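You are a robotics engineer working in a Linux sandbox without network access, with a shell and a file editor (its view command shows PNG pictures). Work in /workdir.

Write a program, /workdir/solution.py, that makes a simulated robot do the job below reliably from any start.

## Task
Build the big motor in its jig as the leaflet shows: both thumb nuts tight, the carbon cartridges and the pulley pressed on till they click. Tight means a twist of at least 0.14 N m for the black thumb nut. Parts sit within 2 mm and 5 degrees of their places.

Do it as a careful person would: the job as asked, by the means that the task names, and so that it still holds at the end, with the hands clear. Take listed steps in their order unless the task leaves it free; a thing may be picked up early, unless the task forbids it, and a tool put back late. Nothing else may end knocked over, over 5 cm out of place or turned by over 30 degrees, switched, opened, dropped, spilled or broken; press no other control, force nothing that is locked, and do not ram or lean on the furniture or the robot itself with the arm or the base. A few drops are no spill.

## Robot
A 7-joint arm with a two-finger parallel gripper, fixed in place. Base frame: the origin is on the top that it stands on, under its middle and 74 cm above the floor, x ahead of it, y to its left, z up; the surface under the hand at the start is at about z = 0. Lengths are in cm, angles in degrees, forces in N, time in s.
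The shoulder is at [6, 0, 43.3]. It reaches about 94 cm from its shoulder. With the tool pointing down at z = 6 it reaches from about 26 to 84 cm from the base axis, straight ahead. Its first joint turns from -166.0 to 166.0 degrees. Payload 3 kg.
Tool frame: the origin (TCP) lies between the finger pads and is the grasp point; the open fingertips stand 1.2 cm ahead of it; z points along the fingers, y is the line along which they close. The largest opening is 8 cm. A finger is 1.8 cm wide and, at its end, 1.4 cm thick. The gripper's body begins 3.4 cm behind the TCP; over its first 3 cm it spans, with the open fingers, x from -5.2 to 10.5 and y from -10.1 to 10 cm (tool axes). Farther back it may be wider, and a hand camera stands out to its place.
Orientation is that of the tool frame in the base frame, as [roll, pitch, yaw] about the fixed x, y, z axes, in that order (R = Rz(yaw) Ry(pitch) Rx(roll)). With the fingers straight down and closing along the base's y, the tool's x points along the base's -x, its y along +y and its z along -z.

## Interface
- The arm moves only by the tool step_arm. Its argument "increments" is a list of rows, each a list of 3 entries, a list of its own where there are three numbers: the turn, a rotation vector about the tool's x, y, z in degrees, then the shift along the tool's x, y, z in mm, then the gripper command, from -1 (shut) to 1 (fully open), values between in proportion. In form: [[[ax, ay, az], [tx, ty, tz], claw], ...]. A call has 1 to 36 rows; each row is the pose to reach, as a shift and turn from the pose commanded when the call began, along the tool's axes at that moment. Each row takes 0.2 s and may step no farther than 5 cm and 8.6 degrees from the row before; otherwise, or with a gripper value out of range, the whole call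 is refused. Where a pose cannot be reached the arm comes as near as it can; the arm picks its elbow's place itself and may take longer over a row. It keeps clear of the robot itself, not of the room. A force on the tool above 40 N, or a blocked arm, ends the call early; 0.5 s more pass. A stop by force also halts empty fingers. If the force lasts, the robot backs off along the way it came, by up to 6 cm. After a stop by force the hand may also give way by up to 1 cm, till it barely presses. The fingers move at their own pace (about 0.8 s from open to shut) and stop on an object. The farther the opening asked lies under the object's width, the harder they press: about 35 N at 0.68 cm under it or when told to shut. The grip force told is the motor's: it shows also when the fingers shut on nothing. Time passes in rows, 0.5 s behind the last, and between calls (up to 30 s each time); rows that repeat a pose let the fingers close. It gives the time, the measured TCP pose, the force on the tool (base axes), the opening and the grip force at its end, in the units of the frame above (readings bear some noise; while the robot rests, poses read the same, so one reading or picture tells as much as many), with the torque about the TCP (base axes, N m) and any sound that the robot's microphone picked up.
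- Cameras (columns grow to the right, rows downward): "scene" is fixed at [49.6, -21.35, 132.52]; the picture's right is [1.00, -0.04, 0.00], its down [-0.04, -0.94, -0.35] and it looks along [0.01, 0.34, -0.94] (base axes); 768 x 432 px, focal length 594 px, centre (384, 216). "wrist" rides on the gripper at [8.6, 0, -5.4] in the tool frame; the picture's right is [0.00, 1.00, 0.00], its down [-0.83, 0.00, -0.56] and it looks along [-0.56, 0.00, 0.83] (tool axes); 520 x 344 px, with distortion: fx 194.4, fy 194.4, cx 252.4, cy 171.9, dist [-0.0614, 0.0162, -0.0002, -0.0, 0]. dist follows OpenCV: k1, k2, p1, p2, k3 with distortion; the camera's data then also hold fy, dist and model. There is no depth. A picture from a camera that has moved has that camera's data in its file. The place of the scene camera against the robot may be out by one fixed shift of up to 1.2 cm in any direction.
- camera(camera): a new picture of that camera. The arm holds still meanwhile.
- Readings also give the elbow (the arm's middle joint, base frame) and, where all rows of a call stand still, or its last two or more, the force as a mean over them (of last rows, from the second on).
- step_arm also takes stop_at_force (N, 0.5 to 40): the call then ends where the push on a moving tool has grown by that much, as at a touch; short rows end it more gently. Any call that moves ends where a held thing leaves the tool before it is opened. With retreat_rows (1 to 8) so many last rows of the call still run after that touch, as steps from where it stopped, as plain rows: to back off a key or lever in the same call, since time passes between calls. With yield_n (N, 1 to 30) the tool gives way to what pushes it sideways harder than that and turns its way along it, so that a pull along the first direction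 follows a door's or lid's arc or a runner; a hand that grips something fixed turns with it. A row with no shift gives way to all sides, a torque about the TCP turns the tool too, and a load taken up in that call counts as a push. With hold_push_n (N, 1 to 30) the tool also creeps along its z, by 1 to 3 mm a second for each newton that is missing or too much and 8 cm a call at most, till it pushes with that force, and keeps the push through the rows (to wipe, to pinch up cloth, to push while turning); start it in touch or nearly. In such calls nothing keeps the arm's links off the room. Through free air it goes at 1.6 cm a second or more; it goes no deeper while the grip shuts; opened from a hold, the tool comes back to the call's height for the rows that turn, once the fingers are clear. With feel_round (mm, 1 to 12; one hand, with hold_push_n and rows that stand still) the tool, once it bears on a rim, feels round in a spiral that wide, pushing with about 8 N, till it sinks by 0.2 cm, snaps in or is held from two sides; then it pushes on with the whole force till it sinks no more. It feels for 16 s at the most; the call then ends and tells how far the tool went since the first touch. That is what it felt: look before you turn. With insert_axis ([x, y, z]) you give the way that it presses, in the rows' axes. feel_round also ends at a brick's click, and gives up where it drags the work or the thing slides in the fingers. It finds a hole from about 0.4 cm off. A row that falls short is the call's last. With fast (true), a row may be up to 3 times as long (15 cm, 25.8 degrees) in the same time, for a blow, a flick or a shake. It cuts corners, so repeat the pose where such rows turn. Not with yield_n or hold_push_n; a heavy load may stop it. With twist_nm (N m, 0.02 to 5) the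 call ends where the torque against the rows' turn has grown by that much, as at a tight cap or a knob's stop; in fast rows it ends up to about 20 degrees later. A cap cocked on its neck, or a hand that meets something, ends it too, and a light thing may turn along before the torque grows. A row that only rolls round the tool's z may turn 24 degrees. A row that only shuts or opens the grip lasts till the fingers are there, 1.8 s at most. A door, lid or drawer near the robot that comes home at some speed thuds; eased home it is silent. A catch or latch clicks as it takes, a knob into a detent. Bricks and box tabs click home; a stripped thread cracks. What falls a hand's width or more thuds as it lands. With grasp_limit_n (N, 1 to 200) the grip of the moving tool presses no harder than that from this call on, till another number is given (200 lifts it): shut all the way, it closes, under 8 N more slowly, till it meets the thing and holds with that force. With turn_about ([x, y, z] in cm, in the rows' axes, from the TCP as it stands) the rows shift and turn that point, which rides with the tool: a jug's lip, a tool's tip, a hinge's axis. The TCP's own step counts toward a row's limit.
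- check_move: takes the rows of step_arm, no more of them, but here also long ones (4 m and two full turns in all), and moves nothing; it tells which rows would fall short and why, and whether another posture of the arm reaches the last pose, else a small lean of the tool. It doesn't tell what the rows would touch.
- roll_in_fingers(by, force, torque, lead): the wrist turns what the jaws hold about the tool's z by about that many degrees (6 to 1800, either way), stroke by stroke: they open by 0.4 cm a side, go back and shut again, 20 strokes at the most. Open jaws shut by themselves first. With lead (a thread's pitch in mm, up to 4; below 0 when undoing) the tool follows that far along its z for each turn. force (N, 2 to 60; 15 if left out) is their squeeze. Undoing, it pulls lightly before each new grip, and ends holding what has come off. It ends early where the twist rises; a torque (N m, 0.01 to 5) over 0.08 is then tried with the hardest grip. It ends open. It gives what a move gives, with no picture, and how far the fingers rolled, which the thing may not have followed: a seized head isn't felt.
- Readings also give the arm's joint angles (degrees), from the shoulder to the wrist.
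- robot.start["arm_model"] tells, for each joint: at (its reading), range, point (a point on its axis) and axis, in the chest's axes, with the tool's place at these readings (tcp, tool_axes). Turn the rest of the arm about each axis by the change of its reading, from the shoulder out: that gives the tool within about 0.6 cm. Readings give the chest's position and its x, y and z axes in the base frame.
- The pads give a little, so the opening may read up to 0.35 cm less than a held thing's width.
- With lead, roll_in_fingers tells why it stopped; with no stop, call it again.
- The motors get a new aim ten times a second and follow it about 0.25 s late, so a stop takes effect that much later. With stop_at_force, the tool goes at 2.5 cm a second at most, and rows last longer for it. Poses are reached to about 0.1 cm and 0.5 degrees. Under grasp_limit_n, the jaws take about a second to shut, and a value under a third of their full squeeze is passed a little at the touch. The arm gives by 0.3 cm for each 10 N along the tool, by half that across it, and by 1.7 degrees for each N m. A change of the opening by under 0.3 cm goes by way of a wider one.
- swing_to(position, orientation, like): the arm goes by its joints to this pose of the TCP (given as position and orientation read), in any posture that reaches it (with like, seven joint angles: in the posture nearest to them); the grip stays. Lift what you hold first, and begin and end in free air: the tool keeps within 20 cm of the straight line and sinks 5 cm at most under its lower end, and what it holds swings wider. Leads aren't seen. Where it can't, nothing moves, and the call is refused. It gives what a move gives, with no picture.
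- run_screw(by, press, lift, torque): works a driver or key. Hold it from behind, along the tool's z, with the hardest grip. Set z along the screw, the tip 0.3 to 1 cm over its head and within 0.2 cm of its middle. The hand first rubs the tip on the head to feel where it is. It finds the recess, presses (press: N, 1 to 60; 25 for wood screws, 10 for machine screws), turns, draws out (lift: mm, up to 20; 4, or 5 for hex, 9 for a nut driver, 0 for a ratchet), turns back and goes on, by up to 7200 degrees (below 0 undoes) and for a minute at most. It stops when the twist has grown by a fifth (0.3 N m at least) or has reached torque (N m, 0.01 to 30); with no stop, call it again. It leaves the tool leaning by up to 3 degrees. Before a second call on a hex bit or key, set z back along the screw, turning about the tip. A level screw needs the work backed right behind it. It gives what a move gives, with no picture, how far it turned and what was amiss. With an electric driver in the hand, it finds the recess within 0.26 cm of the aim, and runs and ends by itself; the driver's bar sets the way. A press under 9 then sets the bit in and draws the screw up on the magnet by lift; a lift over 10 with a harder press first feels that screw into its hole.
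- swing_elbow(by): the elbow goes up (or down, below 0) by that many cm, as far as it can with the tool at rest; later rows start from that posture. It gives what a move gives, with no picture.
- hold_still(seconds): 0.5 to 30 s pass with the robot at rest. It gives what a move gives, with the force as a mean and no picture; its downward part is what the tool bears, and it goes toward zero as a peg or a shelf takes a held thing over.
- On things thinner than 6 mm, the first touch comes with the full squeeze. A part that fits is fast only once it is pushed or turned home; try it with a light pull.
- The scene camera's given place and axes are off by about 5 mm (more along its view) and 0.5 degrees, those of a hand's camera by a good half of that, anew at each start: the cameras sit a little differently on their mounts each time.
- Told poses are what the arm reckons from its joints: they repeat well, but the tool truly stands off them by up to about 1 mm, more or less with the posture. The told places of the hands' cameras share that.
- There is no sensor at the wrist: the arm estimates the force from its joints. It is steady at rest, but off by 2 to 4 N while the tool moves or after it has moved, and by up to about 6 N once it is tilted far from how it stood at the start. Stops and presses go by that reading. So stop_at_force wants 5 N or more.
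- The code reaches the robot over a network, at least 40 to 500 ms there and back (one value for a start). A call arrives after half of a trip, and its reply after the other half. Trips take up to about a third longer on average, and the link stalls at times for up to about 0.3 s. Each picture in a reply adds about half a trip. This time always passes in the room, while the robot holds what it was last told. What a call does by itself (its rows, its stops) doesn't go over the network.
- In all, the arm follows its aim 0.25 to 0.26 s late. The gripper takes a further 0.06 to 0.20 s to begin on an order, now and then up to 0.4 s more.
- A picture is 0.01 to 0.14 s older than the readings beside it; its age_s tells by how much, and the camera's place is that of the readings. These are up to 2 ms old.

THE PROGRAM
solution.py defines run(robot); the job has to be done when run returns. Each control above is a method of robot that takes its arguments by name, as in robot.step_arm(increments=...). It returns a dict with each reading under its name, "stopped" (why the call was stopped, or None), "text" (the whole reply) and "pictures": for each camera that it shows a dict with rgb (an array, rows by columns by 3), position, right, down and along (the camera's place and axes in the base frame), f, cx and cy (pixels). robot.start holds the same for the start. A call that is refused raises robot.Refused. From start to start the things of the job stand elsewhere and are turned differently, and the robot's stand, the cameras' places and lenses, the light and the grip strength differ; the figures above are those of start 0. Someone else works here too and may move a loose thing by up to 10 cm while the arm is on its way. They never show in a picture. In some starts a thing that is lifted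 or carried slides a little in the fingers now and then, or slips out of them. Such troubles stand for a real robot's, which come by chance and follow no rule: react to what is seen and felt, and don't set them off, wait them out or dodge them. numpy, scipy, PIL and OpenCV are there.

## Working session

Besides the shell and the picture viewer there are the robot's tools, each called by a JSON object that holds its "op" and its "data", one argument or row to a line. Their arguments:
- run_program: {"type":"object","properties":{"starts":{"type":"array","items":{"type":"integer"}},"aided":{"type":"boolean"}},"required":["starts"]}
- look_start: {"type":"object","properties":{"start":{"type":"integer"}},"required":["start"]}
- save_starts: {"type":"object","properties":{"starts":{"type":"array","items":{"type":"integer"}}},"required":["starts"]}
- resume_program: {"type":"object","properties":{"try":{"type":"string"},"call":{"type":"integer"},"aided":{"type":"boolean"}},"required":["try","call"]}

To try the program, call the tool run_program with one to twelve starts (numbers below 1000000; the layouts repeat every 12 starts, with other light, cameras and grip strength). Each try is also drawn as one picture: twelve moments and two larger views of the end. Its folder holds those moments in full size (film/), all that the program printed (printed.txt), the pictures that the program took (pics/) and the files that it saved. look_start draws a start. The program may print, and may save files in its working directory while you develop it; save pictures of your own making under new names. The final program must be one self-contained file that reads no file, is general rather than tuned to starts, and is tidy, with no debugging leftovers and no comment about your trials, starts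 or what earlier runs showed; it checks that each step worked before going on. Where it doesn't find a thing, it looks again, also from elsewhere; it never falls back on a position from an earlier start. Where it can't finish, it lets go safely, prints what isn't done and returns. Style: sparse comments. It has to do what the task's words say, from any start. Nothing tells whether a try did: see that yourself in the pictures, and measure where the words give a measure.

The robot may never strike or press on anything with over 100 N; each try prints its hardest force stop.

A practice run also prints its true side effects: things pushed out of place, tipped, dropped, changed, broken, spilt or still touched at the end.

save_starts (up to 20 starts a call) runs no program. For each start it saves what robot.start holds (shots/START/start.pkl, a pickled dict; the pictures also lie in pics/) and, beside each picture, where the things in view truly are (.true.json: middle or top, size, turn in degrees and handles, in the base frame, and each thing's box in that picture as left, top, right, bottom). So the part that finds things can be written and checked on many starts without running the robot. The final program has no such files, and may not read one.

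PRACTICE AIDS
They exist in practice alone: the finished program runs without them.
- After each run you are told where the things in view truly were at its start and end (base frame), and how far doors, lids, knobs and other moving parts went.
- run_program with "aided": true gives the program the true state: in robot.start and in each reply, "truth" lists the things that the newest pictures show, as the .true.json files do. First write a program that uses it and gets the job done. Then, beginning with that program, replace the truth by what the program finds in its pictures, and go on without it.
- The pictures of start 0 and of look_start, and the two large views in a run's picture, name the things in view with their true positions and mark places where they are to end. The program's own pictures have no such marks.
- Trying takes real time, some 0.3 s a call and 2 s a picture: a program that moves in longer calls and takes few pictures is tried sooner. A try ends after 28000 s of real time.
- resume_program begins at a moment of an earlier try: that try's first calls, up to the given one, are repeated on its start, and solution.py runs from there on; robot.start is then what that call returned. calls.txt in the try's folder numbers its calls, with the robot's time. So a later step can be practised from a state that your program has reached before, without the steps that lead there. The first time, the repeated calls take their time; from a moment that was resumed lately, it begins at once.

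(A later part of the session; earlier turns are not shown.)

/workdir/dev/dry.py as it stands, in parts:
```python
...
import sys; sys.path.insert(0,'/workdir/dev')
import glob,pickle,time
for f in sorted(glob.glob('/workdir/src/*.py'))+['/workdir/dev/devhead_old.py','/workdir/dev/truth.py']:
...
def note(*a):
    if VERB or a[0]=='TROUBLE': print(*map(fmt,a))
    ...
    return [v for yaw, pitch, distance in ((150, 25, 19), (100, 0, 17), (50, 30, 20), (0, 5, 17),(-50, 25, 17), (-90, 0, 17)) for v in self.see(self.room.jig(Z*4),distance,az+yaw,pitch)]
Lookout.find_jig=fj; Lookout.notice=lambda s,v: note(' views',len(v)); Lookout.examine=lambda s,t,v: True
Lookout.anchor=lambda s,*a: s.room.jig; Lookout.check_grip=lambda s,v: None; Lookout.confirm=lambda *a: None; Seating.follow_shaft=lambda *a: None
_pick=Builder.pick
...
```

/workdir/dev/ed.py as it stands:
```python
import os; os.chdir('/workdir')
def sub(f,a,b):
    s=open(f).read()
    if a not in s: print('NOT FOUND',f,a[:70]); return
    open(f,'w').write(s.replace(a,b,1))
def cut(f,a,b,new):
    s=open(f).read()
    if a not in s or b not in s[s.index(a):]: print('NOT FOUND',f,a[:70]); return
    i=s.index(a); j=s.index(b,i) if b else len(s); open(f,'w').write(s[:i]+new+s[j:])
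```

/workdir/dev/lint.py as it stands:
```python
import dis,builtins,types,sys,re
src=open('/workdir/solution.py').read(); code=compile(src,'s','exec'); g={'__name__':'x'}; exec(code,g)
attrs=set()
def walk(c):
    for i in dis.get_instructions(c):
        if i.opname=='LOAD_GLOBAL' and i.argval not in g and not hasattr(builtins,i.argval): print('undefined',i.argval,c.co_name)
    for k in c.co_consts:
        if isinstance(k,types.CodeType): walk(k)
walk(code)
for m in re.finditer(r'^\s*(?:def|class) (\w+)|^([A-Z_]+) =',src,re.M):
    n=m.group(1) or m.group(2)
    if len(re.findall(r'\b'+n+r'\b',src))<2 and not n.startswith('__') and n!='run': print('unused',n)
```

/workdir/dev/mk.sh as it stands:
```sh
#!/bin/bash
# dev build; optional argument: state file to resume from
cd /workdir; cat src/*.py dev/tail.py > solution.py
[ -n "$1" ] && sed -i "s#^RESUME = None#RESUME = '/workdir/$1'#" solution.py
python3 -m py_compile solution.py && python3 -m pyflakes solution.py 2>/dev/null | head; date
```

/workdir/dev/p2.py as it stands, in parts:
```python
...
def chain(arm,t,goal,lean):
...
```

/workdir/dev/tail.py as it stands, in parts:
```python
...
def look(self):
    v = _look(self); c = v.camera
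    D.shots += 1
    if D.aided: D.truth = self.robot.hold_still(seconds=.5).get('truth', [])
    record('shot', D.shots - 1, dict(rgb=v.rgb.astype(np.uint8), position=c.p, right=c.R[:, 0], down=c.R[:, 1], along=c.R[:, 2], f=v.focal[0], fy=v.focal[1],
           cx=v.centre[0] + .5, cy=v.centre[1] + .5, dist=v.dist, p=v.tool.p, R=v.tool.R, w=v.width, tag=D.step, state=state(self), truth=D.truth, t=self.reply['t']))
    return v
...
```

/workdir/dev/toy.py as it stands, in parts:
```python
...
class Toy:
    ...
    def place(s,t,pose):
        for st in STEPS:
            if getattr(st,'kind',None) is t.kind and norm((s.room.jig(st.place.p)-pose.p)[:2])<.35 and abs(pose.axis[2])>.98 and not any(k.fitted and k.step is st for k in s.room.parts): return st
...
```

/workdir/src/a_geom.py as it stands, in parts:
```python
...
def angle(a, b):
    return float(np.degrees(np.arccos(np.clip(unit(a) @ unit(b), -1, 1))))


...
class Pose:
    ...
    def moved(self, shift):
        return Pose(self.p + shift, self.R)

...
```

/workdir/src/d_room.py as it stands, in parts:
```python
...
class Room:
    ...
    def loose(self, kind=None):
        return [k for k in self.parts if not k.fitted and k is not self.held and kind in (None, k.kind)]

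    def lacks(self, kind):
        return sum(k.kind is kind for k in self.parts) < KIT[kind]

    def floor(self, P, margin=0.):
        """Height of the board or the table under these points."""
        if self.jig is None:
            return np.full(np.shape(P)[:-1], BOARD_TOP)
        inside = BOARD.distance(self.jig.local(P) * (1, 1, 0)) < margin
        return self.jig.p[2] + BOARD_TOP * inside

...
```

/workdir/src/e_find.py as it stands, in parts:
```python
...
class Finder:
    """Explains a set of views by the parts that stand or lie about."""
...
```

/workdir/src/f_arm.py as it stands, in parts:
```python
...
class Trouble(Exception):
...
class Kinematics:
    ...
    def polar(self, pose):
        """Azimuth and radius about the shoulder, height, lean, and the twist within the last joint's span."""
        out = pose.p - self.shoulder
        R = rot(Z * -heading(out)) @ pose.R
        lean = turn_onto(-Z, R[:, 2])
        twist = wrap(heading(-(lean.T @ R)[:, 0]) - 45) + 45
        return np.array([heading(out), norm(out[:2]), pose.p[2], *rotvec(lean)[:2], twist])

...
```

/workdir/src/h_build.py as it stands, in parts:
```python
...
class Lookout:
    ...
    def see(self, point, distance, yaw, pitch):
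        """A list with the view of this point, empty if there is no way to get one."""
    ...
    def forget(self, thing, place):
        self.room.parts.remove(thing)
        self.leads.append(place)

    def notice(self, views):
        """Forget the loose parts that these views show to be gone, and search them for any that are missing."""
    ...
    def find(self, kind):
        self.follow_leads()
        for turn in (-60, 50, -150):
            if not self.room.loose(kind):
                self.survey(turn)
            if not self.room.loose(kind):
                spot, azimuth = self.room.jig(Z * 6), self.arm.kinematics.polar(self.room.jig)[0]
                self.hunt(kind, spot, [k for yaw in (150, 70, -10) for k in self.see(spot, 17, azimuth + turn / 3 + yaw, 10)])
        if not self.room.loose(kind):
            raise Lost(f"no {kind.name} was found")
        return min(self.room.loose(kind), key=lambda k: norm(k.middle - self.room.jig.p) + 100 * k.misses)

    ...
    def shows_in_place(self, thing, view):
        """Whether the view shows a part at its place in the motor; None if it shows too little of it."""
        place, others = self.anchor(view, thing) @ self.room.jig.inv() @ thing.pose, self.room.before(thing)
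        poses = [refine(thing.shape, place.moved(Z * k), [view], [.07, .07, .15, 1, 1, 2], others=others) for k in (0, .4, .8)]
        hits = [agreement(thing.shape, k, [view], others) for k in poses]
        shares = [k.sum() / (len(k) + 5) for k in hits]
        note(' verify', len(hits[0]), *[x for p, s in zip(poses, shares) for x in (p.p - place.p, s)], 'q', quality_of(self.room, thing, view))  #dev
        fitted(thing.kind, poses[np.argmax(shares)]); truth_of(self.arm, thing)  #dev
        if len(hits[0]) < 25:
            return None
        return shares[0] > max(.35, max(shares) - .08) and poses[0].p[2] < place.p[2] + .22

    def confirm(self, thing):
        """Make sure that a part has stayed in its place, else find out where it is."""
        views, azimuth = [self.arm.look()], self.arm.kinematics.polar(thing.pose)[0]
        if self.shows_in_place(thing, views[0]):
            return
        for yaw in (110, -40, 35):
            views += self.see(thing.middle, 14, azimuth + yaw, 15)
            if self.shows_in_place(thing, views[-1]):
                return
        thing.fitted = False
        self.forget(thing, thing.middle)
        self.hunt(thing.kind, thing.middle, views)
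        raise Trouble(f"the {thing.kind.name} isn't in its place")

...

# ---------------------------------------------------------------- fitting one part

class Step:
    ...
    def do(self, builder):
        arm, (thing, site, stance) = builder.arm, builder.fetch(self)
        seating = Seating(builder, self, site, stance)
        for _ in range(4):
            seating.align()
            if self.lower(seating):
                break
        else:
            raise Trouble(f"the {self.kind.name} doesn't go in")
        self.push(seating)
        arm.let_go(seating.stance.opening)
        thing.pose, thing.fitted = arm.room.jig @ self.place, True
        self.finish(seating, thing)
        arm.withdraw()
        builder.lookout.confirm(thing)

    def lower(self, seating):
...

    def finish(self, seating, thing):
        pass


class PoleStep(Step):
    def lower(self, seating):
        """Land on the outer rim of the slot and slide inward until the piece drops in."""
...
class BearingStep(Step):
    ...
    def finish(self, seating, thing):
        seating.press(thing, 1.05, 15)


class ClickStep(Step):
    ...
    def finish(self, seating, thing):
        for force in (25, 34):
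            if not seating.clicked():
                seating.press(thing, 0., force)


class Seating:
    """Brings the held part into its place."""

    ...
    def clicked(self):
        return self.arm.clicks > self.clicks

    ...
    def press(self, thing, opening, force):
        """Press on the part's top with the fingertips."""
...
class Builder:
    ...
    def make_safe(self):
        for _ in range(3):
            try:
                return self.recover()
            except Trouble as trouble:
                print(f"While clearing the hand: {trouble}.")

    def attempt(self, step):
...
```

View /workdir/pics/v.png

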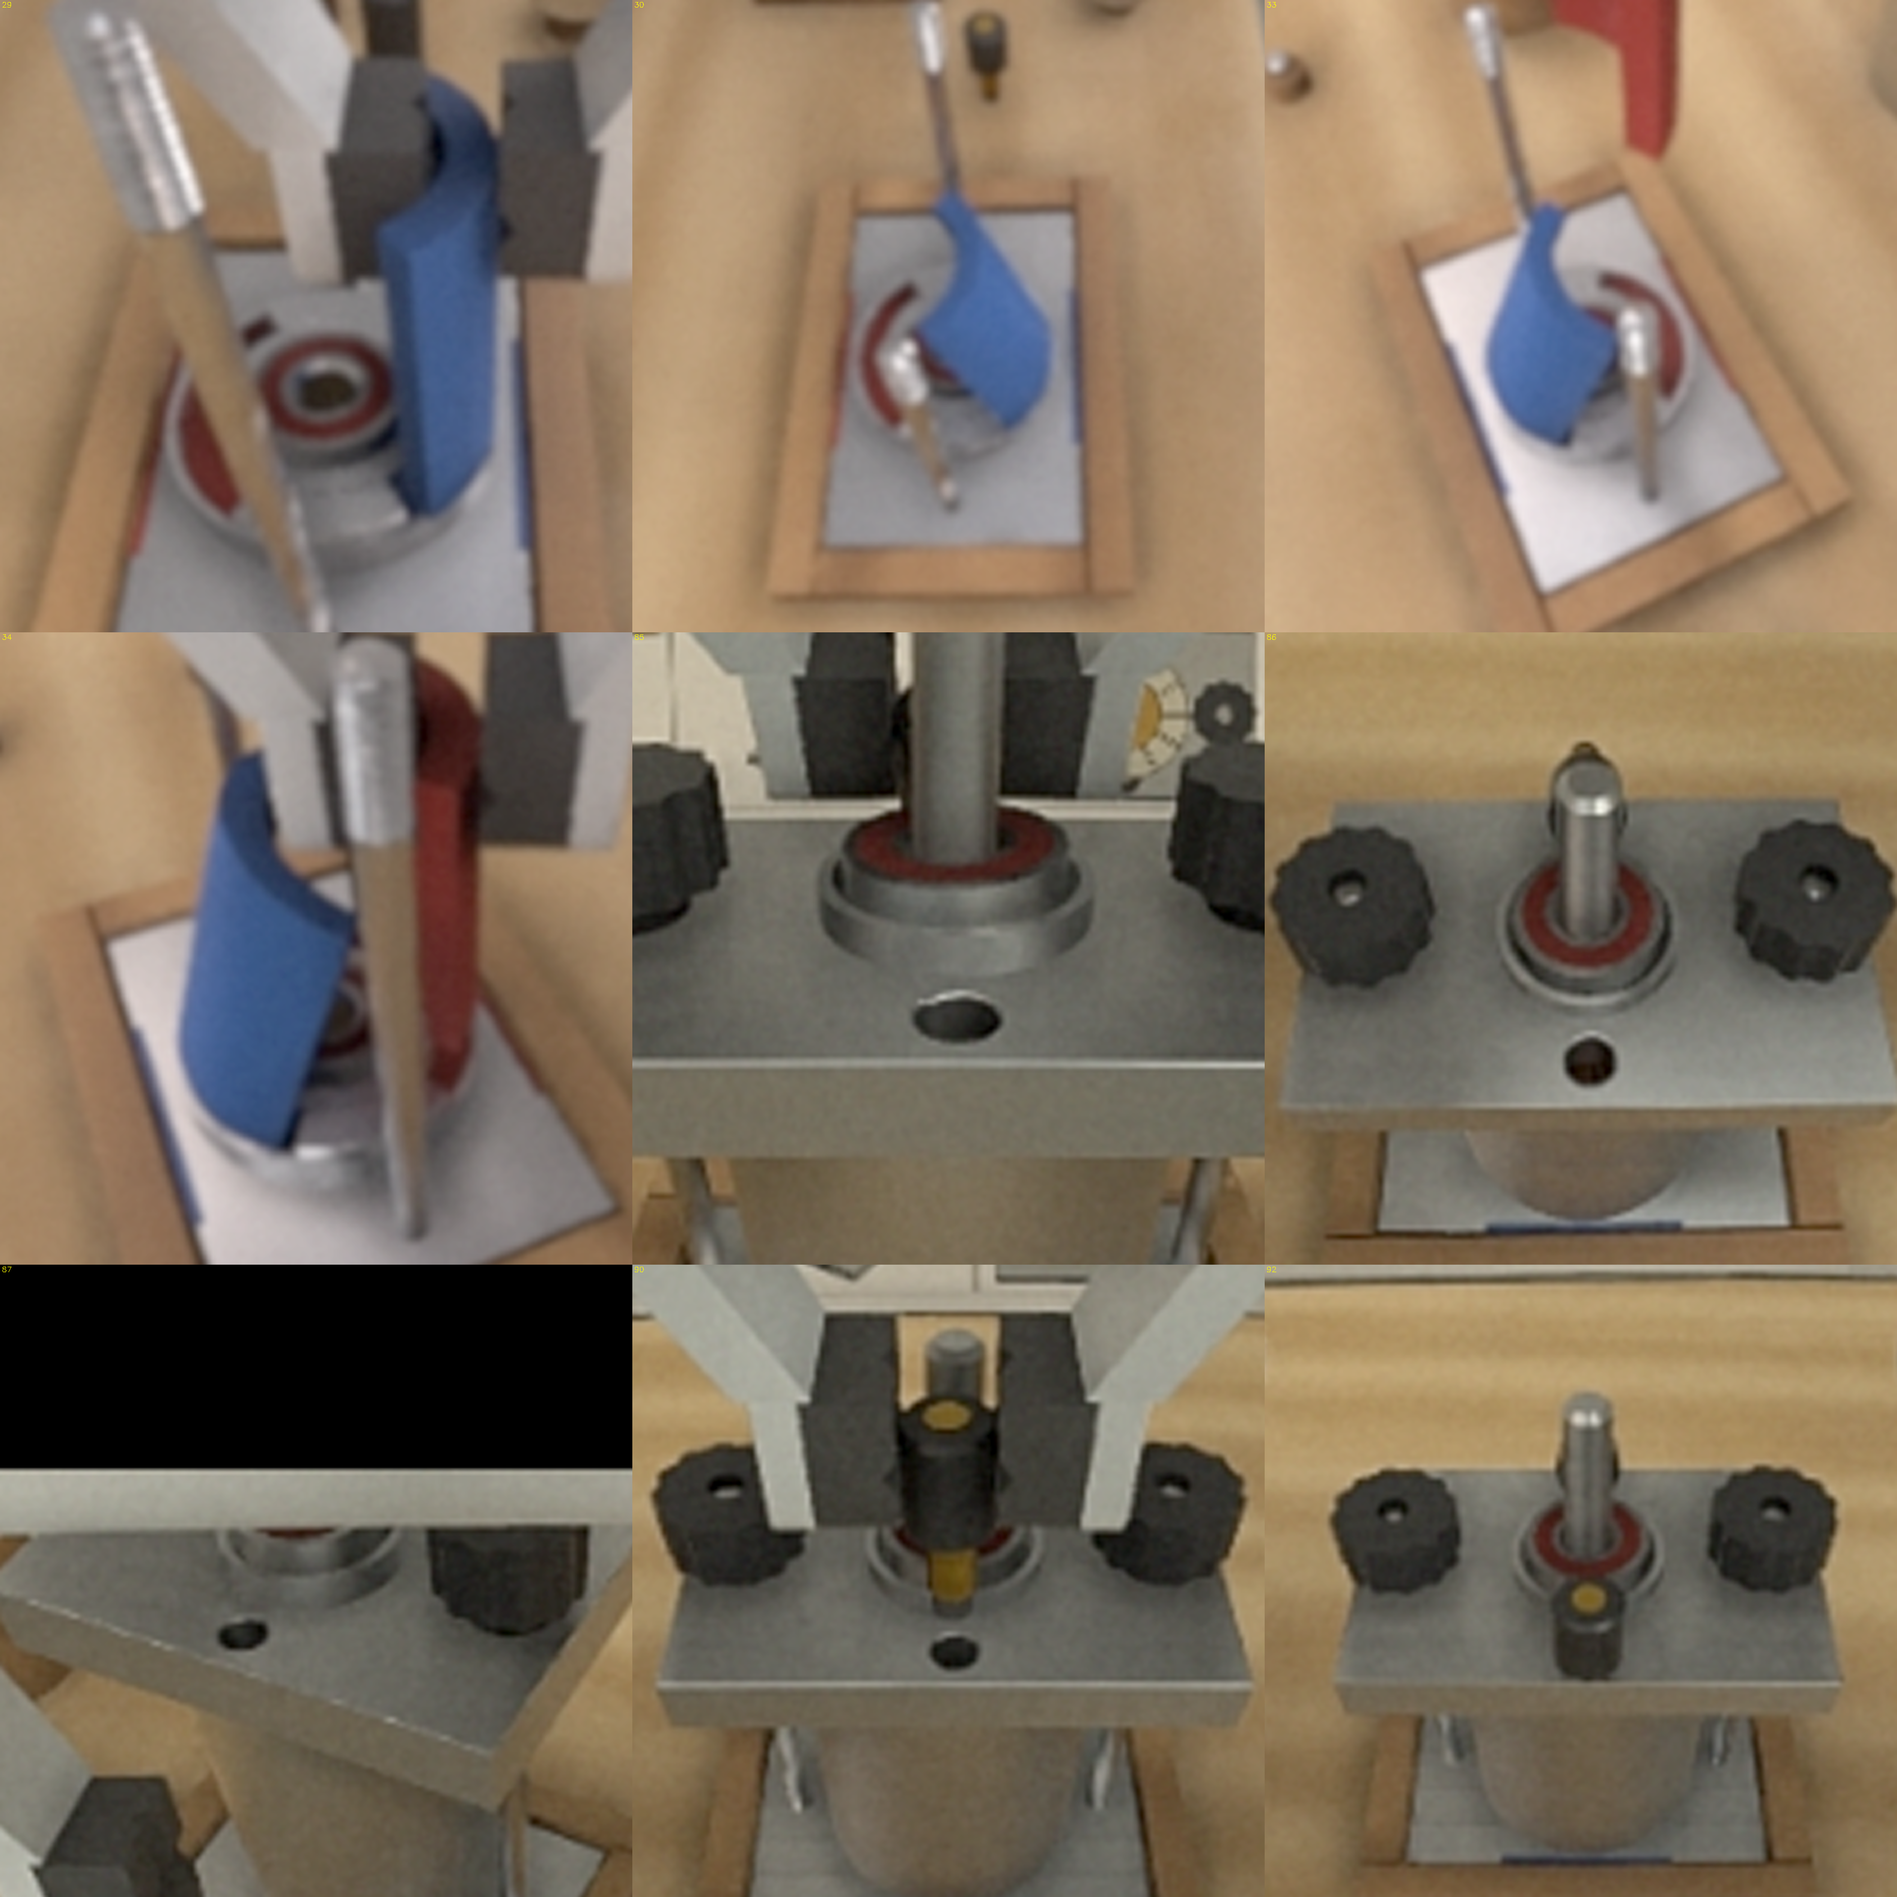

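```bash
cd /workdir; PYTHONPATH=dev python3 - <<'E'
from ed import *
f='src/h_build.py'
cut(f,'    def confirm(self, thing):','# ---------------------------------------------------------------- fitting one part','''    def confirms(self, thing):
        """Whether a part has stayed in its place."""
        azimuth = self.arm.kinematics.polar(thing.pose)[0]
        others = (view for yaw in (110, -40, 35) for view in self.see(thing.middle, 14, azimuth + yaw, 15))
        return any(self.shows_in_place(thing, k) for k in itertools.chain([self.arm.look()], others))

    def hunt(self, kind, turn=0):
        """Look for a part that may be caught in any way on the motor."""
        spot, azimuth = self.room.jig(Z * 6), self.arm.kinematics.polar(self.room.jig)[0] + turn
        views = [k for yaw in (160, 90, 20, -60) for k in self.see(spot, 17, azimuth + yaw, 10)]
        self.notice(views)
        thing = Finder(self.room, views).hunt(kind, spot) if self.room.lacks(kind) else None
        note(' hunt', *([thing.middle, angle(thing.pose.axis, Z), thing.quality, thing.hits.mean()] if thing else []))  #dev
        if thing:
            self.room.parts.append(thing)


''')
cut(f,'''                spot, azimuth = self.room.jig(Z * 6), self.arm.kinematics.polar(self.room.jig)[0]
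                self.hunt(''','        if not self.room.loose(kind):\n            raise Lost','''                self.hunt(kind, turn / 3)
''')
sub(f,'''        builder.lookout.confirm(thing)
''','''        if not self.worked(seating, thing):
            builder.lookout.forget(thing, thing.middle)
            builder.lookout.hunt(self.kind)
            raise Trouble(f"the {self.kind.name} isn't in its place")
''')
sub(f,'''    def finish(self, seating, thing):
        pass
''','''    def finish(self, seating, thing):
        pass

    def worked(self, seating, thing):
        return seating.lookout.confirms(thing)
''')
sub(f,'''                seating.press(thing, 0., force)
''','''                seating.press(thing, 0., force)

    def worked(self, seating, thing):
        return seating.clicked()
''')
sub(f,'''        if len(hits[0]) < 25:
            return None
        return shares[0]''','''        return len(hits[0]) >= 25 and shares[0]''')
sub(f,'at its place in the motor; None if it shows too little of it."""','at its place in the motor."""')
sub(f,'''            except Trouble as trouble:
                print(f"While clearing''','''            except Exception as trouble:
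                note('TROUBLE clearing', repr(trouble), '' if isinstance(trouble, Trouble) else traceback.format_exc()[-700:])  #dev
                print(f"While clearing''')
sub(f,'''            except Trouble as trouble:
                print(f"{step.name}: {trouble}.")
''','''            except Exception as trouble:
                print(f"{step.name}: {trouble}.")
                if not isinstance(trouble, Trouble): note('CRASH', traceback.format_exc()[-900:])  #dev
''')
sub('dev/dry.py','Lookout.confirm=lambda *a: None','Lookout.confirms=lambda *a: True')
sub('dev/dry.py','import glob,pickle,time','import glob,pickle,time,traceback')
E
dev/mk.sh; python3 dev/lint.py; (python3 dev/toy.py 2 > /tmp/t2.log 2>&1 &) ; for L in 8 1 6 9; do python3 dev/dry.py $L 2>&1 | tail -4; done; cat /tmp/t2.log
```

```text
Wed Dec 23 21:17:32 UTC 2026
red pole piece: the red pole piece couldn't be picked up.
TROUBLE the red pole piece couldn't be picked up 1626.90  [17.3, -16.5, -45.2, 147.1, -16.3, 45.9, -15.3]
Not done: red pole piece, armature, spacer, housing, end plate, upper bearing, first thumb nut, second thumb nut, first thumb nut tight, second thumb nut tight, first carbon cartridge, second carbon cartridge, impeller, pulley
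L 8 t 1633 calls 803 cpu 28 {'lower bearing': '[0.28 9.00 -0.25]', 'red pole piece': '[-0.33 9.00 0.60]'}
The motor is built.
L 1 t 885 calls 364 cpu 16 {'lower bearing': '[0.28 9.00 -0.25]', 'red pole piece': '[-0.46 9.00 -0.03]', 'spacer': '[-0.02 9.00 0.55]', 'end plate': '[-0.02 9.00 0.40]', 'upper bearing': '[1.48 9.00 -0.25]', 'first carbon cartridge': '[1.03 9.00 -0.43]', 'second carbon cartridge': '[0.73 9.00 -0.30]', 'pulley': '[1.80 9.00 -0.45]'}
The motor is built.
L 6 t 915 calls 378 cpu 16 {'lower bearing': '[0.28 9.00 -0.25]', 'blue pole piece': '[-0.21 9.00 0.60]', 'spacer': '[-0.02 9.00 0.55]', 'end plate': '[-0.02 9.00 0.40]', 'upper bearing': '[1.48 9.00 -0.25]', 'first carbon cartridge': '[0.73 9.00 -0.30]', 'second carbon cartridge': '[0.73 9.00 -0.30]', 'pulley': '[1.80 9.00 -0.45]'}
The motor is built.
L 9 t 846 calls 353 cpu 16 {'lower bearing': '[0.28 9.00 -0.25]', 'red pole piece': '[-0.04 9.00 0.60]', 'spacer': '[-0.02 9.00 0.55]', 'end plate': '[-0.03 9.00 0.40]', 'upper bearing': '[1.48 9.00 -0.25]', 'first carbon cartridge': '[1.13 9.00 -0.43]', 'second carbon cartridge': '[0.73 9.00 -0.30]', 'pulley': '[1.80 9.00 -0.45]'}
```

```bash
cd /workdir; python3 dev/dry.py 8 v 2>&1 | sed -n '/STEP red/,$p' | head -24; cat /tmp/t2.log
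```

```text
STEP red pole piece 149.90 2.85
 plan False w 4.20 ov 1.08 lean 18.00 2.05 lean 18.00 1.38 [39.03 -22.76 -0.78]
 grip [-0.00 -0.00 0.00] 4.14 4.20 [0.00 0.00 0.00]
 put [0.00 -0.00 -0.50] [0.00 0.00 0.00]
 plan False w 4.20 ov 1.64 lean -0.00 0.33 lean -0.00 0.00 [40.12 -26.82 -0.78]
 grip [0.00 0.00 -0.00] 4.14 4.20 [0.00 0.00 0.00]
 put [0.00 0.00 -0.50] [0.00 0.00 0.00]
 plan False w 4.20 ov 1.64 lean -0.00 0.33 lean -0.00 0.00 [40.12 -26.82 -0.78]
 grip [0.00 -0.00 -0.00] 4.14 4.20 [0.00 0.00 0.00]
 put [0.00 0.00 -0.50] [0.00 0.00 0.00]
 plan False w 4.20 ov 1.64 lean -0.00 0.33 lean -0.00 0.00 [40.12 -26.82 -0.78]
 grip [0.00 -0.00 0.00] 4.14 4.20 [0.00 0.00 0.00]
 put [0.00 -0.00 -0.50] [0.00 0.00 0.00]
 plan False w 4.20 ov 1.64 lean -0.00 0.33 lean -0.00 0.00 [40.12 -26.82 -0.78]
 grip [-0.00 0.00 0.00] 4.14 4.20 [0.00 0.00 0.00]
 put [-0.00 0.00 -0.50] [0.00 0.00 0.00]
 plan False w 4.20 ov 1.64 lean -0.00 0.33 lean -0.00 0.00 [40.12 -26.82 -0.78]
 grip [0.00 0.00 -0.00] 4.14 4.20 [0.00 0.00 0.00]
 put [0.00 0.00 -0.50] [0.00 0.00 0.00]
 plan False w 4.20 ov 1.64 lean -0.00 0.33 lean -0.00 0.00 [40.12 -26.82 -0.78]
 grip [0.00 0.00 0.00] 4.14 4.20 [0.00 0.00 0.00]
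 put [0.00 0.00 -0.50] [0.00 0.00 0.00]
 plan False w 4.20 ov 1.64 lean -0.00 0.33 lean -0.00 0.00 [40.12 -26.82 -0.78]
 grip [0.00 -0.00 0.00] 4.14 4.20 [0.00 0.00 0.00]
```

```bash
cd /workdir; PYTHONPATH=dev python3 - <<'E'
from ed import *
sub('dev/dry.py','Lookout.examine=lambda s,t,v: True','''Lookout.examine=lambda s,t,v: ex(s,t)
def ex(s,t):
    if t.moves: t.pose=t.pose.moved(Z*(s.room.floor(t.middle,.3)-t.pose(t.shape.hull)[:,2].min()))
    return True''')
E
python3 dev/dry.py 8 v 2>&1 | sed -n '/STEP red/,$p' | head -12;  cat /tmp/t2.log; tail -3 runs/toy2_0/log.txt; free -m
```

```text
STEP red pole piece 149.90 2.85
 plan False w 4.20 ov 1.08 lean 18.00 2.05 lean 18.00 1.38 [39.03 -22.76 -0.78]
 grip [-0.00 -0.00 0.00] 4.14 4.20 [0.00 0.00 0.00]
 put [0.00 -0.00 -0.50] [0.00 0.00 0.00]
 plan False w 3.58 ov 0.56 lean -30.00 3.37 lean 60.00 7.37 [38.20 -23.99 0.00]
 grip [0.00 0.00 0.00] 3.52 3.58 [0.00 0.00 0.00]
 put [0.00 0.00 -0.50] [0.00 0.00 0.00]
 plan True w 0.77 ov 1.20 lean 0.00 0.09 lean 0.00 0.74 [47.00 -11.00 2.80]
 grip [0.00 -0.00 0.00] 0.71 0.77 [0.00 0.00 0.00]
 anchor [0.00 0.00 0.00] 0.00
 anchor [0.00 0.00 0.00] 0.00
  slide 0.10 0.05 -0.10
The motor is built.
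L 2 t 813 cpu 177 fitted 14
   STOPPED  #94
  push 15 0.03 [0.00 0.00 0.00] #94
END call 465 cpu 176.86 MB 499 #94
               total        used        free      shared  buff/cache   available
Mem:            3984         312        3422          13         474        3671
Swap:              0           0           0
```

```bash
cd /workdir; dev/mk.sh; (nohup bash -c 'while true; do echo $(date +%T) $(free -m | awk "/Mem/{print \$3, \$7}"); sleep 20; done' > /tmp/mem.log 2>&1 &); pgrep -fa "free -m" | head
```

```text
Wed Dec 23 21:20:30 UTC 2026
8764 bash -c while true; do echo $(date +%T) $(free -m | awk "/Mem/{print \$3, \$7}"); sleep 20; done
```

{"op": "run_program", "data": {
  "starts": [60,61,63,64,65,66,68,69,70,71],
  "aided": true
}}

```text
start 60: the program ran to its end; ended at 173 s after 127 calls; force stops 0; side effects: none; picture: runs/023_start60/film.png
truly, at the start (base frame, cm): red pole piece middle [25.6, 30.2, 3.9], turned -120.0 degrees; blue pole piece middle [48.7, 18.0, 3.9], turned -174.0 degrees; ball bearing middle [33.5, 21.0, 3.0], turned 0.0 degrees; ball bearing middle [58.5, 21.0, 3.0], turned 0.0 degrees; armature middle [42.2, 44.2, 7.3], turned -89.0 degrees; steel motor housing middle [21.6, 40.0, 4.8], turned 43.0 degrees; motor end plate middle [33.2, 37.3, 2.5], turned 56.0 degrees; white impeller middle [64.4, 45.8, 2.7], turned -91.0 degrees; black thumb nut middle [68.0, 15.2, 1.0], turned -94.0 degrees; black thumb nut middle [56.6, 45.6, 2.5], turned -115.0 degrees; carbon cartridge middle [56.4, 28.0, 3.3], turned -33.0 degrees; carbon cartridge middle [66.6, 41.2, 3.3], turned -4.0 degrees; brass pulley middle [84.2, 19.5, 0.7], turned -113.0 degrees; motor end bell middle [46.0, 25.5, 6.2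], turned 0.0 degrees
truly, at the end (base frame, cm): blue pole piece middle [48.7, 18.0, 3.9], turned -174.0 degrees; ball bearing middle [33.5, 21.0, 3.0], turned 0.0 degrees; ball bearing middle [58.5, 21.0, 3.0], turned 0.0 degrees; armature middle [42.2, 44.2, 7.3], turned -89.0 degrees; brass spacer middle [25.6, 18.0, 2.6], turned -11.0 degrees; white impeller middle [64.4, 45.8, 2.7], turned -91.0 degrees; black thumb nut middle [68.0, 15.2, 1.0], turned -94.0 degrees; black thumb nut middle [56.6, 45.6, 2.5], turned -115.0 degrees; carbon cartridge middle [56.4, 28.0, 3.3], turned -33.0 degrees; carbon cartridge middle [66.6, 41.2, 3.3], turned -4.0 degrees; brass pulley middle [84.2, 19.5, 0.7], turned -113.0 degrees; motor end bell middle [46.0, 25.5, 6.2], turned 0.0 degrees; big motor board middle [46.0, 32.5, 2.6], turned 0.0 degrees; leaflet middle [40.0, 60.5, 13.3], turned 0.0 degrees
Stopped: the jig wasn't found.
Not done: lower bearing, blue pole piece, red pole piece, armature, spacer, housing, end plate, upper bearing, first thumb nut, second thumb nut, first thumb nut tight, second thumb nut tight, first carbon cartridge, second carbon cartridge, impeller, pulley

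start 61: the program ran to its end; ended at 1279 s after 700 calls; force stops 0; side effects: none; picture: runs/023_start61/film.png
truly, at the start (base frame, cm): red pole piece middle [47.3, 7.0, 0.6], turned -3.0 degrees; ball bearing middle [33.5, 16.0, 3.0], turned 0.0 degrees; ball bearing middle [58.5, 16.0, 3.0], turned 0.0 degrees; armature middle [27.9, 33.4, 7.3], turned -147.0 degrees; steel motor housing middle [34.5, 8.1, 3.0], turned 43.0 degrees; brass spacer middle [37.9, 25.3, 2.6], turned -167.0 degrees; motor end plate middle [49.0, 33.5, 2.5], turned 165.0 degrees; white impeller middle [57.3, 8.5, 0.9], turned 135.0 degrees; black thumb nut middle [56.5, 40.7, 2.5], turned 79.0 degrees; black thumb nut middle [79.5, 24.2, 2.5], turned 32.0 degrees; carbon cartridge middle [40.8, 27.8, 3.3], turned 142.0 degrees; carbon cartridge middle [55.7, 22.3, 3.3], turned 23.0 degrees; brass pulley middle [73.9, 36.4, 2.5], turned 97.0 degrees; motor end bell middle [46.0, 20.5, 6.2], turned 0.0 degrees; big motor board middle [46.0, 27.5, 2.6], turned 0.0 degrees
truly, at the end (base frame, cm): steel motor housing middle [46.0, 20.5, 5.4], turned 43.0 degrees; motor end plate middle [46.0, 20.4, 9.1], turned 0.0 degrees; white impeller middle [46.0, 20.4, 11.0], turned 105.0 degrees; black thumb nut middle [42.7, 20.5, 10.1], turned -29.0 degrees; black thumb nut middle [49.3, 20.5, 10.1], turned -27.0 degrees; carbon cartridge middle [46.0, 18.4, 9.3], turned 63.0 degrees; brass pulley middle [46.0, 20.4, 12.6], turned 97.0 degrees; motor end bell middle [46.0, 20.5, 6.2], turned 0.0 degrees; big motor board middle [46.0, 27.5, 2.6], turned 0.0 degrees; leaflet middle [43.4, 56.4, 13.3], turned 0.0 degrees
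The motor is built.

start 63: the program ran to its end; ended at 1335 s after 723 calls; force stops 0; side effects: none; picture: runs/023_start63/film.png
truly, at the start (base frame, cm): red pole piece middle [38.0, 7.4, 2.1], turned 147.0 degrees; blue pole piece middle [32.8, 30.1, 3.9], turned 62.0 degrees; ball bearing middle [38.5, 16.0, 3.0], turned 0.0 degrees; ball bearing middle [63.5, 16.0, 3.0], turned 0.0 degrees; armature middle [16.6, 31.0, 7.3], turned 44.0 degrees; steel motor housing middle [40.8, 34.7, 4.8], turned 82.0 degrees; brass spacer middle [23.4, 9.9, 0.8], turned 98.0 degrees; motor end plate middle [78.7, 37.7, 2.5], turned 46.0 degrees; white impeller middle [86.6, 23.2, 2.7], turned 145.0 degrees; black thumb nut middle [71.9, 19.0, 2.5], turned 42.0 degrees; black thumb nut middle [85.0, 13.2, 2.5], turned -2.0 degrees; carbon cartridge middle [50.4, 15.2, 3.3], turned 155.0 degrees; carbon cartridge middle [80.1, 22.8, 3.3], turned 96.0 degrees; brass pulley middle [50.7, 7.6, 0.7], turned 43.0 degrees; motor end bell middle [51.0, 20.5, 6.2], turned 0.0 degrees; big motor board middle [51.0, 27.5, 2.6], turned 0.0 degrees
truly, at the end (base frame, cm): steel motor housing middle [51.0, 20.5, 5.4], turned 49.0 degrees; motor end plate middle [51.1, 20.4, 9.1], turned 0.0 degrees; white impeller middle [51.1, 20.5, 11.0], turned 174.0 degrees; black thumb nut middle [47.7, 20.5, 10.1], turned -91.0 degrees; black thumb nut middle [54.3, 20.5, 10.1], turned -43.0 degrees; carbon cartridge middle [51.0, 18.4, 9.3], turned 128.0 degrees; brass pulley middle [51.0, 20.4, 12.6], turned 53.0 degrees; motor end bell middle [51.0, 20.5, 6.2], turned 0.0 degrees; big motor board middle [51.0, 27.5, 2.6], turned 0.0 degrees; leaflet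 middle [42.3, 54.9, 13.3], turned 0.0 degrees
The motor is built.

start 64: the program ran to its end; ended at 1721 s after 1125 calls; force stops 2, the hardest at 42 N; side effects: none; picture: runs/023_start64/film.png
truly, at the start (base frame, cm): red pole piece middle [31.8, 19.7, 3.9], turned -21.0 degrees; blue pole piece middle [24.9, 30.7, 3.9], turned 24.0 degrees; ball bearing middle [38.5, 16.0, 3.0], turned 0.0 degrees; ball bearing middle [63.5, 16.0, 3.0], turned 0.0 degrees; armature middle [37.6, 30.5, 7.3], turned -155.0 degrees; steel motor housing middle [33.0, 8.8, 3.0], turned 174.0 degrees; brass spacer middle [45.3, 34.5, 2.6], turned 123.0 degrees; motor end plate middle [63.9, 33.8, 2.5], turned -87.0 degrees; white impeller middle [54.7, 9.2, 0.9], turned -18.0 degrees; black thumb nut middle [47.1, 29.9, 2.5], turned -150.0 degrees; black thumb nut middle [78.4, 7.9, 0.7], turned -158.0 degrees; carbon cartridge middle [52.1, 33.5, 3.3], turned -130.0 degrees; carbon cartridge middle [76.0, 35.5, 3.3], turned 30.0 degrees; brass pulley middle [80.8, 33.0, 2.5], turned 18.0 degrees; leaflet middle [45.0, 55.5, 13.3], turned 0.0 degrees; big motor board middle [51.0, 27.5, 2.6], turned 0.0 degrees
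truly, at the end (base frame, cm): steel motor housing middle [51.0, 20.5, 5.4], turned -163.0 degrees; motor end plate middle [51.1, 20.4, 9.1], turned 180.0 degrees; black thumb nut middle [47.7, 20.5, 10.1], turned -167.0 degrees; brass pulley middle [80.8, 31.5, 2.5], turned 10.0 degrees; motor end bell middle [51.0, 20.5, 6.2], turned 0.0 degrees; big motor board middle [51.0, 27.5, 2.6], turned 0.0 degrees; red shop rag middle [101.4, 19.7, 1.9], its own corners [[101.1, 17.0, 0.1], [97.7, 12.8, 3.1], [103.9, 13.7, 3.4], [109.3, 29.8, 0.1]], 26% lying open
lower bearing: the ball bearing slipped out of the fingers.
While clearing the hand: the ball bearing slipped out of the fingers.
While clearing the hand: the ball bearing slipped out of the fingers.
While clearing the hand: the ball bearing slipped out of the fingers.
red pole piece: the red pole piece doesn't go in.
upper bearing: the ball bearing can't be gripped where it is.
upper bearing: the ball bearing doesn't go in.
second thumb nut: the arm didn't get there (out of reach).
pulley: the pulley slipped out of the fingers.
While clearing the hand: the pulley slipped out of the fingers.
While clearing the hand: the pulley slipped out of the fingers.
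While clearing the hand: the pulley slipped out of the fingers.
pulley: no pulley was found.
Not done: pulley

start 65: the program ran to its end; ended at 1293 s after 652 calls; force stops 0; side effects: none; picture: runs/023_start65/film.png
truly, at the start (base frame, cm): red pole piece middle [23.4, 25.8, 3.9], turned 45.0 degrees; blue pole piece middle [43.4, 39.2, 3.9], turned 117.0 degrees; ball bearing middle [38.5, 21.0, 3.0], turned 0.0 degrees; ball bearing middle [63.5, 21.0, 3.0], turned 0.0 degrees; armature middle [27.0, 16.9, 7.3], turned 73.0 degrees; steel motor housing middle [21.9, 37.0, 4.8], turned 98.0 degrees; brass spacer middle [51.9, 19.3, 2.6], turned 164.0 degrees; motor end plate middle [73.0, 30.4, 2.5], turned -93.0 degrees; white impeller middle [86.9, 20.5, 2.7], turned -168.0 degrees; black thumb nut middle [56.5, 39.9, 2.5], turned 61.0 degrees; black thumb nut middle [56.2, 34.5, 2.5], turned -4.0 degrees; carbon cartridge middle [49.2, 44.8, 3.3], turned 46.0 degrees; carbon cartridge middle [47.4, 37.2, 3.3], turned 138.0 degrees; brass pulley middle [56.2, 16.8, 2.5], turned 71.0 degrees; leaflet middle [41.3, 60.3, 13.3], turned 1.0 degrees; big motor board middle [51.0, 32.5, 2.6], turned 0.0 degrees
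truly, at the end (base frame, cm): steel motor housing middle [51.0, 25.5, 5.4], turned 47.0 degrees; motor end plate middle [51.1, 25.4, 9.1], turned 180.0 degrees; white impeller middle [51.1, 25.4, 11.0], turned -140.0 degrees; black thumb nut middle [54.3, 25.5, 10.1], turned -58.0 degrees; black thumb nut middle [47.7, 25.5, 10.1], turned -62.0 degrees; carbon cartridge middle [51.1, 23.4, 9.3], turned 46.0 degrees; brass pulley middle [51.1, 25.4, 12.6], turned 0.0 degrees; motor end bell middle [51.0, 25.5, 6.2], turned 0.0 degrees; big motor board middle [51.0, 32.5, 2.6], turned 0.0 degrees; leaflet middle [41.3, 60.3, 13.3], turned 1.0 degrees
The motor is built.

start 66: the program ran to its end; ended at 1782 s after 919 calls; force stops 1, the hardest at 40 N; side effects: none; picture: runs/023_start66/film.png
truly, at the start (base frame, cm): red pole piece middle [64.6, 15.0, 2.1], turned -47.0 degrees; ball bearing middle [38.5, 21.0, 3.0], turned 0.0 degrees; ball bearing middle [63.5, 21.0, 3.0], turned 0.0 degrees; armature middle [39.3, 13.5, 5.5], turned -167.0 degrees; steel motor housing middle [56.9, 11.3, 2.6], turned 0.0 degrees; brass spacer middle [17.4, 35.5, 2.6], turned 18.0 degrees; motor end plate middle [39.8, 35.7, 2.5], turned -172.0 degrees; white impeller middle [73.9, 45.5, 2.7], turned 17.0 degrees; black thumb nut middle [51.6, 33.8, 2.5], turned 0.0 degrees; black thumb nut middle [81.7, 15.1, 0.7], turned 4.0 degrees; carbon cartridge middle [53.7, 39.6, 3.3], turned 74.0 degrees; carbon cartridge middle [66.4, 31.8, 3.3], turned 127.0 degrees; brass pulley middle [58.4, 35.6, 2.5], turned 169.0 degrees; motor end bell middle [51.0, 25.5, 6.2], turned 0.0 degrees; big motor board middle [51.0, 32.5, 2.6], turned 0.0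 degrees
truly, at the end (base frame, cm): red pole piece middle [64.6, 15.0, 2.1], turned -47.0 degrees; blue pole piece middle [46.5, 7.0, 0.6], turned -105.0 degrees; ball bearing middle [51.0, 25.5, 3.3], turned -31.0 degrees; ball bearing middle [63.5, 21.0, 3.0], turned 0.0 degrees; armature middle [39.3, 13.5, 5.5], turned -167.0 degrees; steel motor housing middle [56.9, 11.3, 2.6], turned 0.0 degrees; brass spacer middle [17.4, 35.5, 2.6], turned 18.0 degrees; motor end plate middle [39.8, 35.7, 2.5], turned -172.0 degrees; white impeller middle [73.9, 45.5, 2.7], turned 17.0 degrees; black thumb nut middle [51.6, 33.8, 2.5], turned 0.0 degrees; black thumb nut middle [81.7, 15.1, 0.7], turned 4.0 degrees; carbon cartridge middle [53.7, 39.6, 3.3], turned 74.0 degrees; carbon cartridge middle [66.4, 31.8, 3.3], turned 127.0 degrees; brass pulley middle [58.4, 35.6, 2.5], turned 169.0 degrees; motor end bell middle [51.0, 25.5, 6.2], turned 0.0 degrees; big motor board middle [51.0, 32.5, 2.6], turned 0.0 degrees
blue pole piece: the blue pole piece couldn't be picked up.
blue pole piece: the blue pole piece couldn't be picked up.
blue pole piece: the blue pole piece couldn't be picked up.
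blue pole piece: the blue pole piece couldn't be picked up.
blue pole piece: the blue pole piece couldn't be picked up.
blue pole piece: the blue pole piece couldn't be picked up.
Not done: blue pole piece, red pole piece, armature, spacer, housing, end plate, upper bearing, first thumb nut, second thumb nut, first thumb nut tight, second thumb nut tight, first carbon cartridge, second carbon cartridge, impeller, pulley

start 68: the program ran to its end; ended at 1035 s after 888 calls; force stops 42, the hardest at 49 N; side effects: none; picture: runs/023_start68/film.png
truly, at the start (base frame, cm): red pole piece middle [29.5, -6.9, 1.5], turned -134.0 degrees; blue pole piece middle [45.0, -19.5, 3.9], turned 179.0 degrees; ball bearing middle [35.0, -5.3, 3.0], turned -45.0 degrees; ball bearing middle [52.7, -23.0, 3.0], turned -45.0 degrees; armature middle [29.5, 20.2, 7.3], turned -140.0 degrees; steel motor housing middle [41.3, 9.9, 4.8], turned -2.0 degrees; brass spacer middle [28.1, 7.3, 2.6], turned -140.0 degrees; motor end plate middle [58.1, -9.4, 2.5], turned -135.0 degrees; white impeller middle [52.3, -4.7, 2.7], turned -27.0 degrees; black thumb nut middle [62.3, -38.4, 2.5], turned -136.0 degrees; black thumb nut middle [68.7, -2.1, 2.5], turned -22.0 degrees; carbon cartridge middle [64.1, -11.8, 3.3], turned -152.0 degrees; carbon cartridge middle [76.2, -26.2, 3.3], turned 13.0 degrees; brass pulley middle [78.1, -34.2, 0.7], turned -40.0 degrees; motor end bell middle [47.0, -11.0, 6.2], turned -45.0 degrees; big motor board middle [52.0, -6.0, 2.6], turned -45.0 degrees
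truly, at the end (base frame, cm): blue pole piece middle [40.1, -24.5, 2.1], turned 179.0 degrees; ball bearing middle [47.1, -10.9, 3.3], turned -97.0 degrees; ball bearing middle [52.8, -23.0, 3.0], turned -46.0 degrees; armature middle [29.5, 20.1, 7.3], turned -140.0 degrees; steel motor housing middle [41.4, 9.9, 4.8], turned -2.0 degrees; motor end plate middle [58.1, -9.4, 2.5], turned -135.0 degrees; white impeller middle [52.4, -4.7, 2.7], turned -27.0 degrees; black thumb nut middle [62.4, -38.4, 2.5], turned -136.0 degrees; black thumb nut middle [68.7, -2.0, 2.5], turned -22.0 degrees; carbon cartridge middle [64.2, -11.8, 3.3], turned -151.0 degrees; carbon cartridge middle [76.2, -26.2, 3.3], turned 13.0 degrees; brass pulley middle [78.1, -34.2, 0.7], turned -40.0 degrees; motor end bell middle [47.1, -11.0, 6.2], turned -45.0 degrees; big motor board middle [52.0, -6.0, 2.6], turned -45.0 degrees
lower bearing: the fingers missed the ball bearing.
blue pole piece: the blue pole piece doesn't go in.
blue pole piece: the blue pole piece doesn't go in.
blue pole piece: the blue pole piece doesn't go in.
blue pole piece: the blue pole piece doesn't go in.
blue pole piece: the blue pole piece doesn't go in.
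blue pole piece: the blue pole piece doesn't go in.
Not done: blue pole piece, red pole piece, armature, spacer, housing, end plate, upper bearing, first thumb nut, second thumb nut, first thumb nut tight, second thumb nut tight, first carbon cartridge, second carbon cartridge, impeller, pulley

start 69: the program ran to its end; ended at 590 s after 365 calls; force stops 1, the hardest at 52 N; side effects: none; picture: runs/023_start69/film.png
truly, at the start (base frame, cm): red pole piece middle [26.7, 8.8, 3.9], turned -70.0 degrees; blue pole piece middle [42.6, -1.0, 3.9], turned 55.0 degrees; ball bearing middle [35.0, -5.3, 3.0], turned -45.0 degrees; ball bearing middle [52.7, -23.0, 3.0], turned -45.0 degrees; armature middle [40.3, 11.7, 7.3], turned 117.0 degrees; steel motor housing middle [54.3, -1.8, 4.8], turned 45.0 degrees; brass spacer middle [30.0, 19.7, 2.6], turned 140.0 degrees; motor end plate middle [69.6, -26.7, 3.1], turned -59.0 degrees; white impeller middle [42.5, -17.2, 2.7], turned 74.0 degrees; black thumb nut middle [75.1, -32.7, 2.5], turned 163.0 degrees; black thumb nut middle [54.4, -37.8, 0.7], turned -75.0 degrees; carbon cartridge middle [54.7, -14.3, 3.3], turned -159.0 degrees; carbon cartridge middle [57.6, -23.2, 3.3], turned 77.0 degrees; brass pulley middle [79.7, -21.0, 2.5], turned -40.0 degrees; motor end bell middle [47.0, -11.0, 6.2], turned -45.0 degrees
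truly, at the end (base frame, cm): blue pole piece middle [45.9, -12.1, 4.9], turned -44.0 degrees; armature middle [47.0, -11.0, 7.5], turned 92.0 degrees; steel motor housing middle [54.3, -1.8, 4.8], turned 45.0 degrees; motor end plate middle [69.6, -26.7, 3.1], turned -59.0 degrees; white impeller middle [42.5, -17.2, 2.7], turned 74.0 degrees; black thumb nut middle [75.1, -32.7, 2.5], turned 163.0 degrees; black thumb nut middle [54.4, -37.8, 0.7], turned -75.0 degrees; carbon cartridge middle [54.7, -14.3, 3.3], turned -159.0 degrees; carbon cartridge middle [57.6, -23.2, 3.3], turned 77.0 degrees; brass pulley middle [79.7, -21.0, 2.5], turned -40.0 degrees; motor end bell middle [47.0, -11.0, 6.2], turned -45.0 degrees; big motor board middle [52.0, -6.0, 2.6], turned -45.0 degrees
lower bearing: the fingers missed the ball bearing.
housing: the motor housing can't be gripped where it is.
housing: the arm didn't get there (stopped in row 27: the force on the tool passed its limit at 52 N (the readings are from after the stop); the commanded pose is now the measured one).
housing: the motor housing can't be gripped where it is.
housing: the motor housing can't be gripped where it is.
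housing: the motor housing can't be gripped where it is.
housing: the motor housing can't be gripped where it is.
Not done: housing, end plate, upper bearing, first thumb nut, second thumb nut, first thumb nut tight, second thumb nut tight, first carbon cartridge, second carbon cartridge, impeller, pulley

start 70: the program ran to its end; ended at 617 s after 473 calls; force stops 0; side effects: none; picture: runs/023_start70/film.png
truly, at the start (base frame, cm): red pole piece middle [26.0, 36.7, 3.9], turned -11.0 degrees; blue pole piece middle [26.2, 29.0, 3.9], turned -167.0 degrees; ball bearing middle [33.5, 21.0, 3.0], turned 0.0 degrees; ball bearing middle [58.5, 21.0, 3.0], turned 0.0 degrees; armature middle [35.7, 39.9, 7.3], turned 95.0 degrees; steel motor housing middle [48.9, 42.9, 4.8], turned -63.0 degrees; brass spacer middle [37.3, 27.6, 2.6], turned -67.0 degrees; motor end plate middle [72.3, 34.7, 2.5], turned 88.0 degrees; white impeller middle [46.4, 31.9, 2.7], turned 176.0 degrees; black thumb nut middle [61.0, 17.4, 2.5], turned -103.0 degrees; black thumb nut middle [84.4, 22.7, 0.7], turned -156.0 degrees; carbon cartridge middle [41.9, 43.3, 3.3], turned -68.0 degrees; carbon cartridge middle [80.3, 20.7, 3.3], turned -162.0 degrees; brass pulley middle [67.3, 15.1, 0.7], turned -116.0 degrees; motor end bell middle [46.0, 25.5, 6.2], turned 0.0 degrees; big motor board middle [46.0, 32.5, 2.6], turned 0.0 degrees
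truly, at the end (base frame, cm): armature middle [46.0, 25.4, 7.5], turned 73.0 degrees; steel motor housing middle [46.0, 25.5, 5.4], turned -91.0 degrees; brass spacer middle [46.0, 25.4, 8.6], turned -144.0 degrees; motor end plate middle [71.1, 33.9, 2.5], turned 79.0 degrees; white impeller middle [46.4, 31.9, 2.7], turned 176.0 degrees; black thumb nut middle [61.0, 17.4, 2.5], turned -103.0 degrees; black thumb nut middle [84.4, 22.7, 0.7], turned -156.0 degrees; carbon cartridge middle [41.9, 43.3, 3.3], turned -68.0 degrees; carbon cartridge middle [80.3, 20.7, 3.3], turned -162.0 degrees; brass pulley middle [67.3, 15.1, 0.7], turned -116.0 degrees; motor end bell middle [46.0, 25.5, 6.2], turned 0.0 degrees; big motor board middle [46.0, 32.5, 2.6], turned 0.0 degrees
end plate: the end plate slipped out of the fingers.
While clearing the hand: the end plate slipped out of the fingers.
While clearing the hand: the end plate slipped out of the fingers.
While clearing the hand: the end plate slipped out of the fingers.
end plate: no end plate was found.
Not done: end plate, upper bearing, first thumb nut, second thumb nut, first thumb nut tight, second thumb nut tight, first carbon cartridge, second carbon cartridge, impeller, pulley

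start 71: the program ran to its end; ended at 1456 s after 840 calls; force stops 0; side effects: none; picture: runs/023_start71/film.png
truly, at the start (base frame, cm): red pole piece middle [28.6, 12.0, 3.9], turned 6.0 degrees; blue pole piece middle [38.3, 28.6, 3.9], turned 143.0 degrees; ball bearing middle [38.5, 11.0, 3.0], turned 0.0 degrees; ball bearing middle [63.5, 11.0, 3.0], turned 0.0 degrees; armature middle [33.2, 0.3, 2.2], turned 140.0 degrees; steel motor housing middle [26.7, 22.3, 4.8], turned -124.0 degrees; brass spacer middle [19.1, 25.6, 2.6], turned 127.0 degrees; motor end plate middle [56.3, 33.8, 2.5], turned 176.0 degrees; white impeller middle [86.9, 18.1, 2.7], turned -127.0 degrees; black thumb nut middle [58.9, 14.9, 2.5], turned 36.0 degrees; black thumb nut middle [45.9, 4.9, 0.7], turned -64.0 degrees; carbon cartridge middle [44.2, 12.7, 3.3], turned 1.0 degrees; carbon cartridge middle [78.3, 23.4, 3.3], turned -98.0 degrees; brass pulley middle [63.3, 4.1, 0.7], turned 167.0 degrees; leaflet middle [40.6, 50.6, 13.3], turned 2.0 degrees; big motor board middle [51.0, 22.5, 2.6], turned 0.0 degrees
truly, at the end (base frame, cm): steel motor housing middle [51.0, 15.5, 5.4], turned -172.0 degrees; motor end plate middle [51.0, 15.4, 9.1], turned 0.0 degrees; white impeller middle [51.0, 15.5, 11.0], turned -91.0 degrees; black thumb nut middle [47.7, 15.5, 10.1], turned -28.0 degrees; black thumb nut middle [54.3, 15.5, 10.1], turned 177.0 degrees; carbon cartridge middle [51.0, 13.4, 9.3], turned 102.0 degrees; brass pulley middle [51.0, 15.4, 12.6], turned 160.0 degrees; motor end bell middle [51.0, 15.5, 6.2], turned 0.0 degrees; big motor board middle [51.0, 22.5, 2.6], turned 0.0 degrees; leaflet middle [40.6, 50.6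, 13.3], turned 2.0 degrees
blue pole piece: the blue pole piece doesn't go in.
first carbon cartridge: the carbon cartridge can't be gripped where it is.
The motor is built.
```

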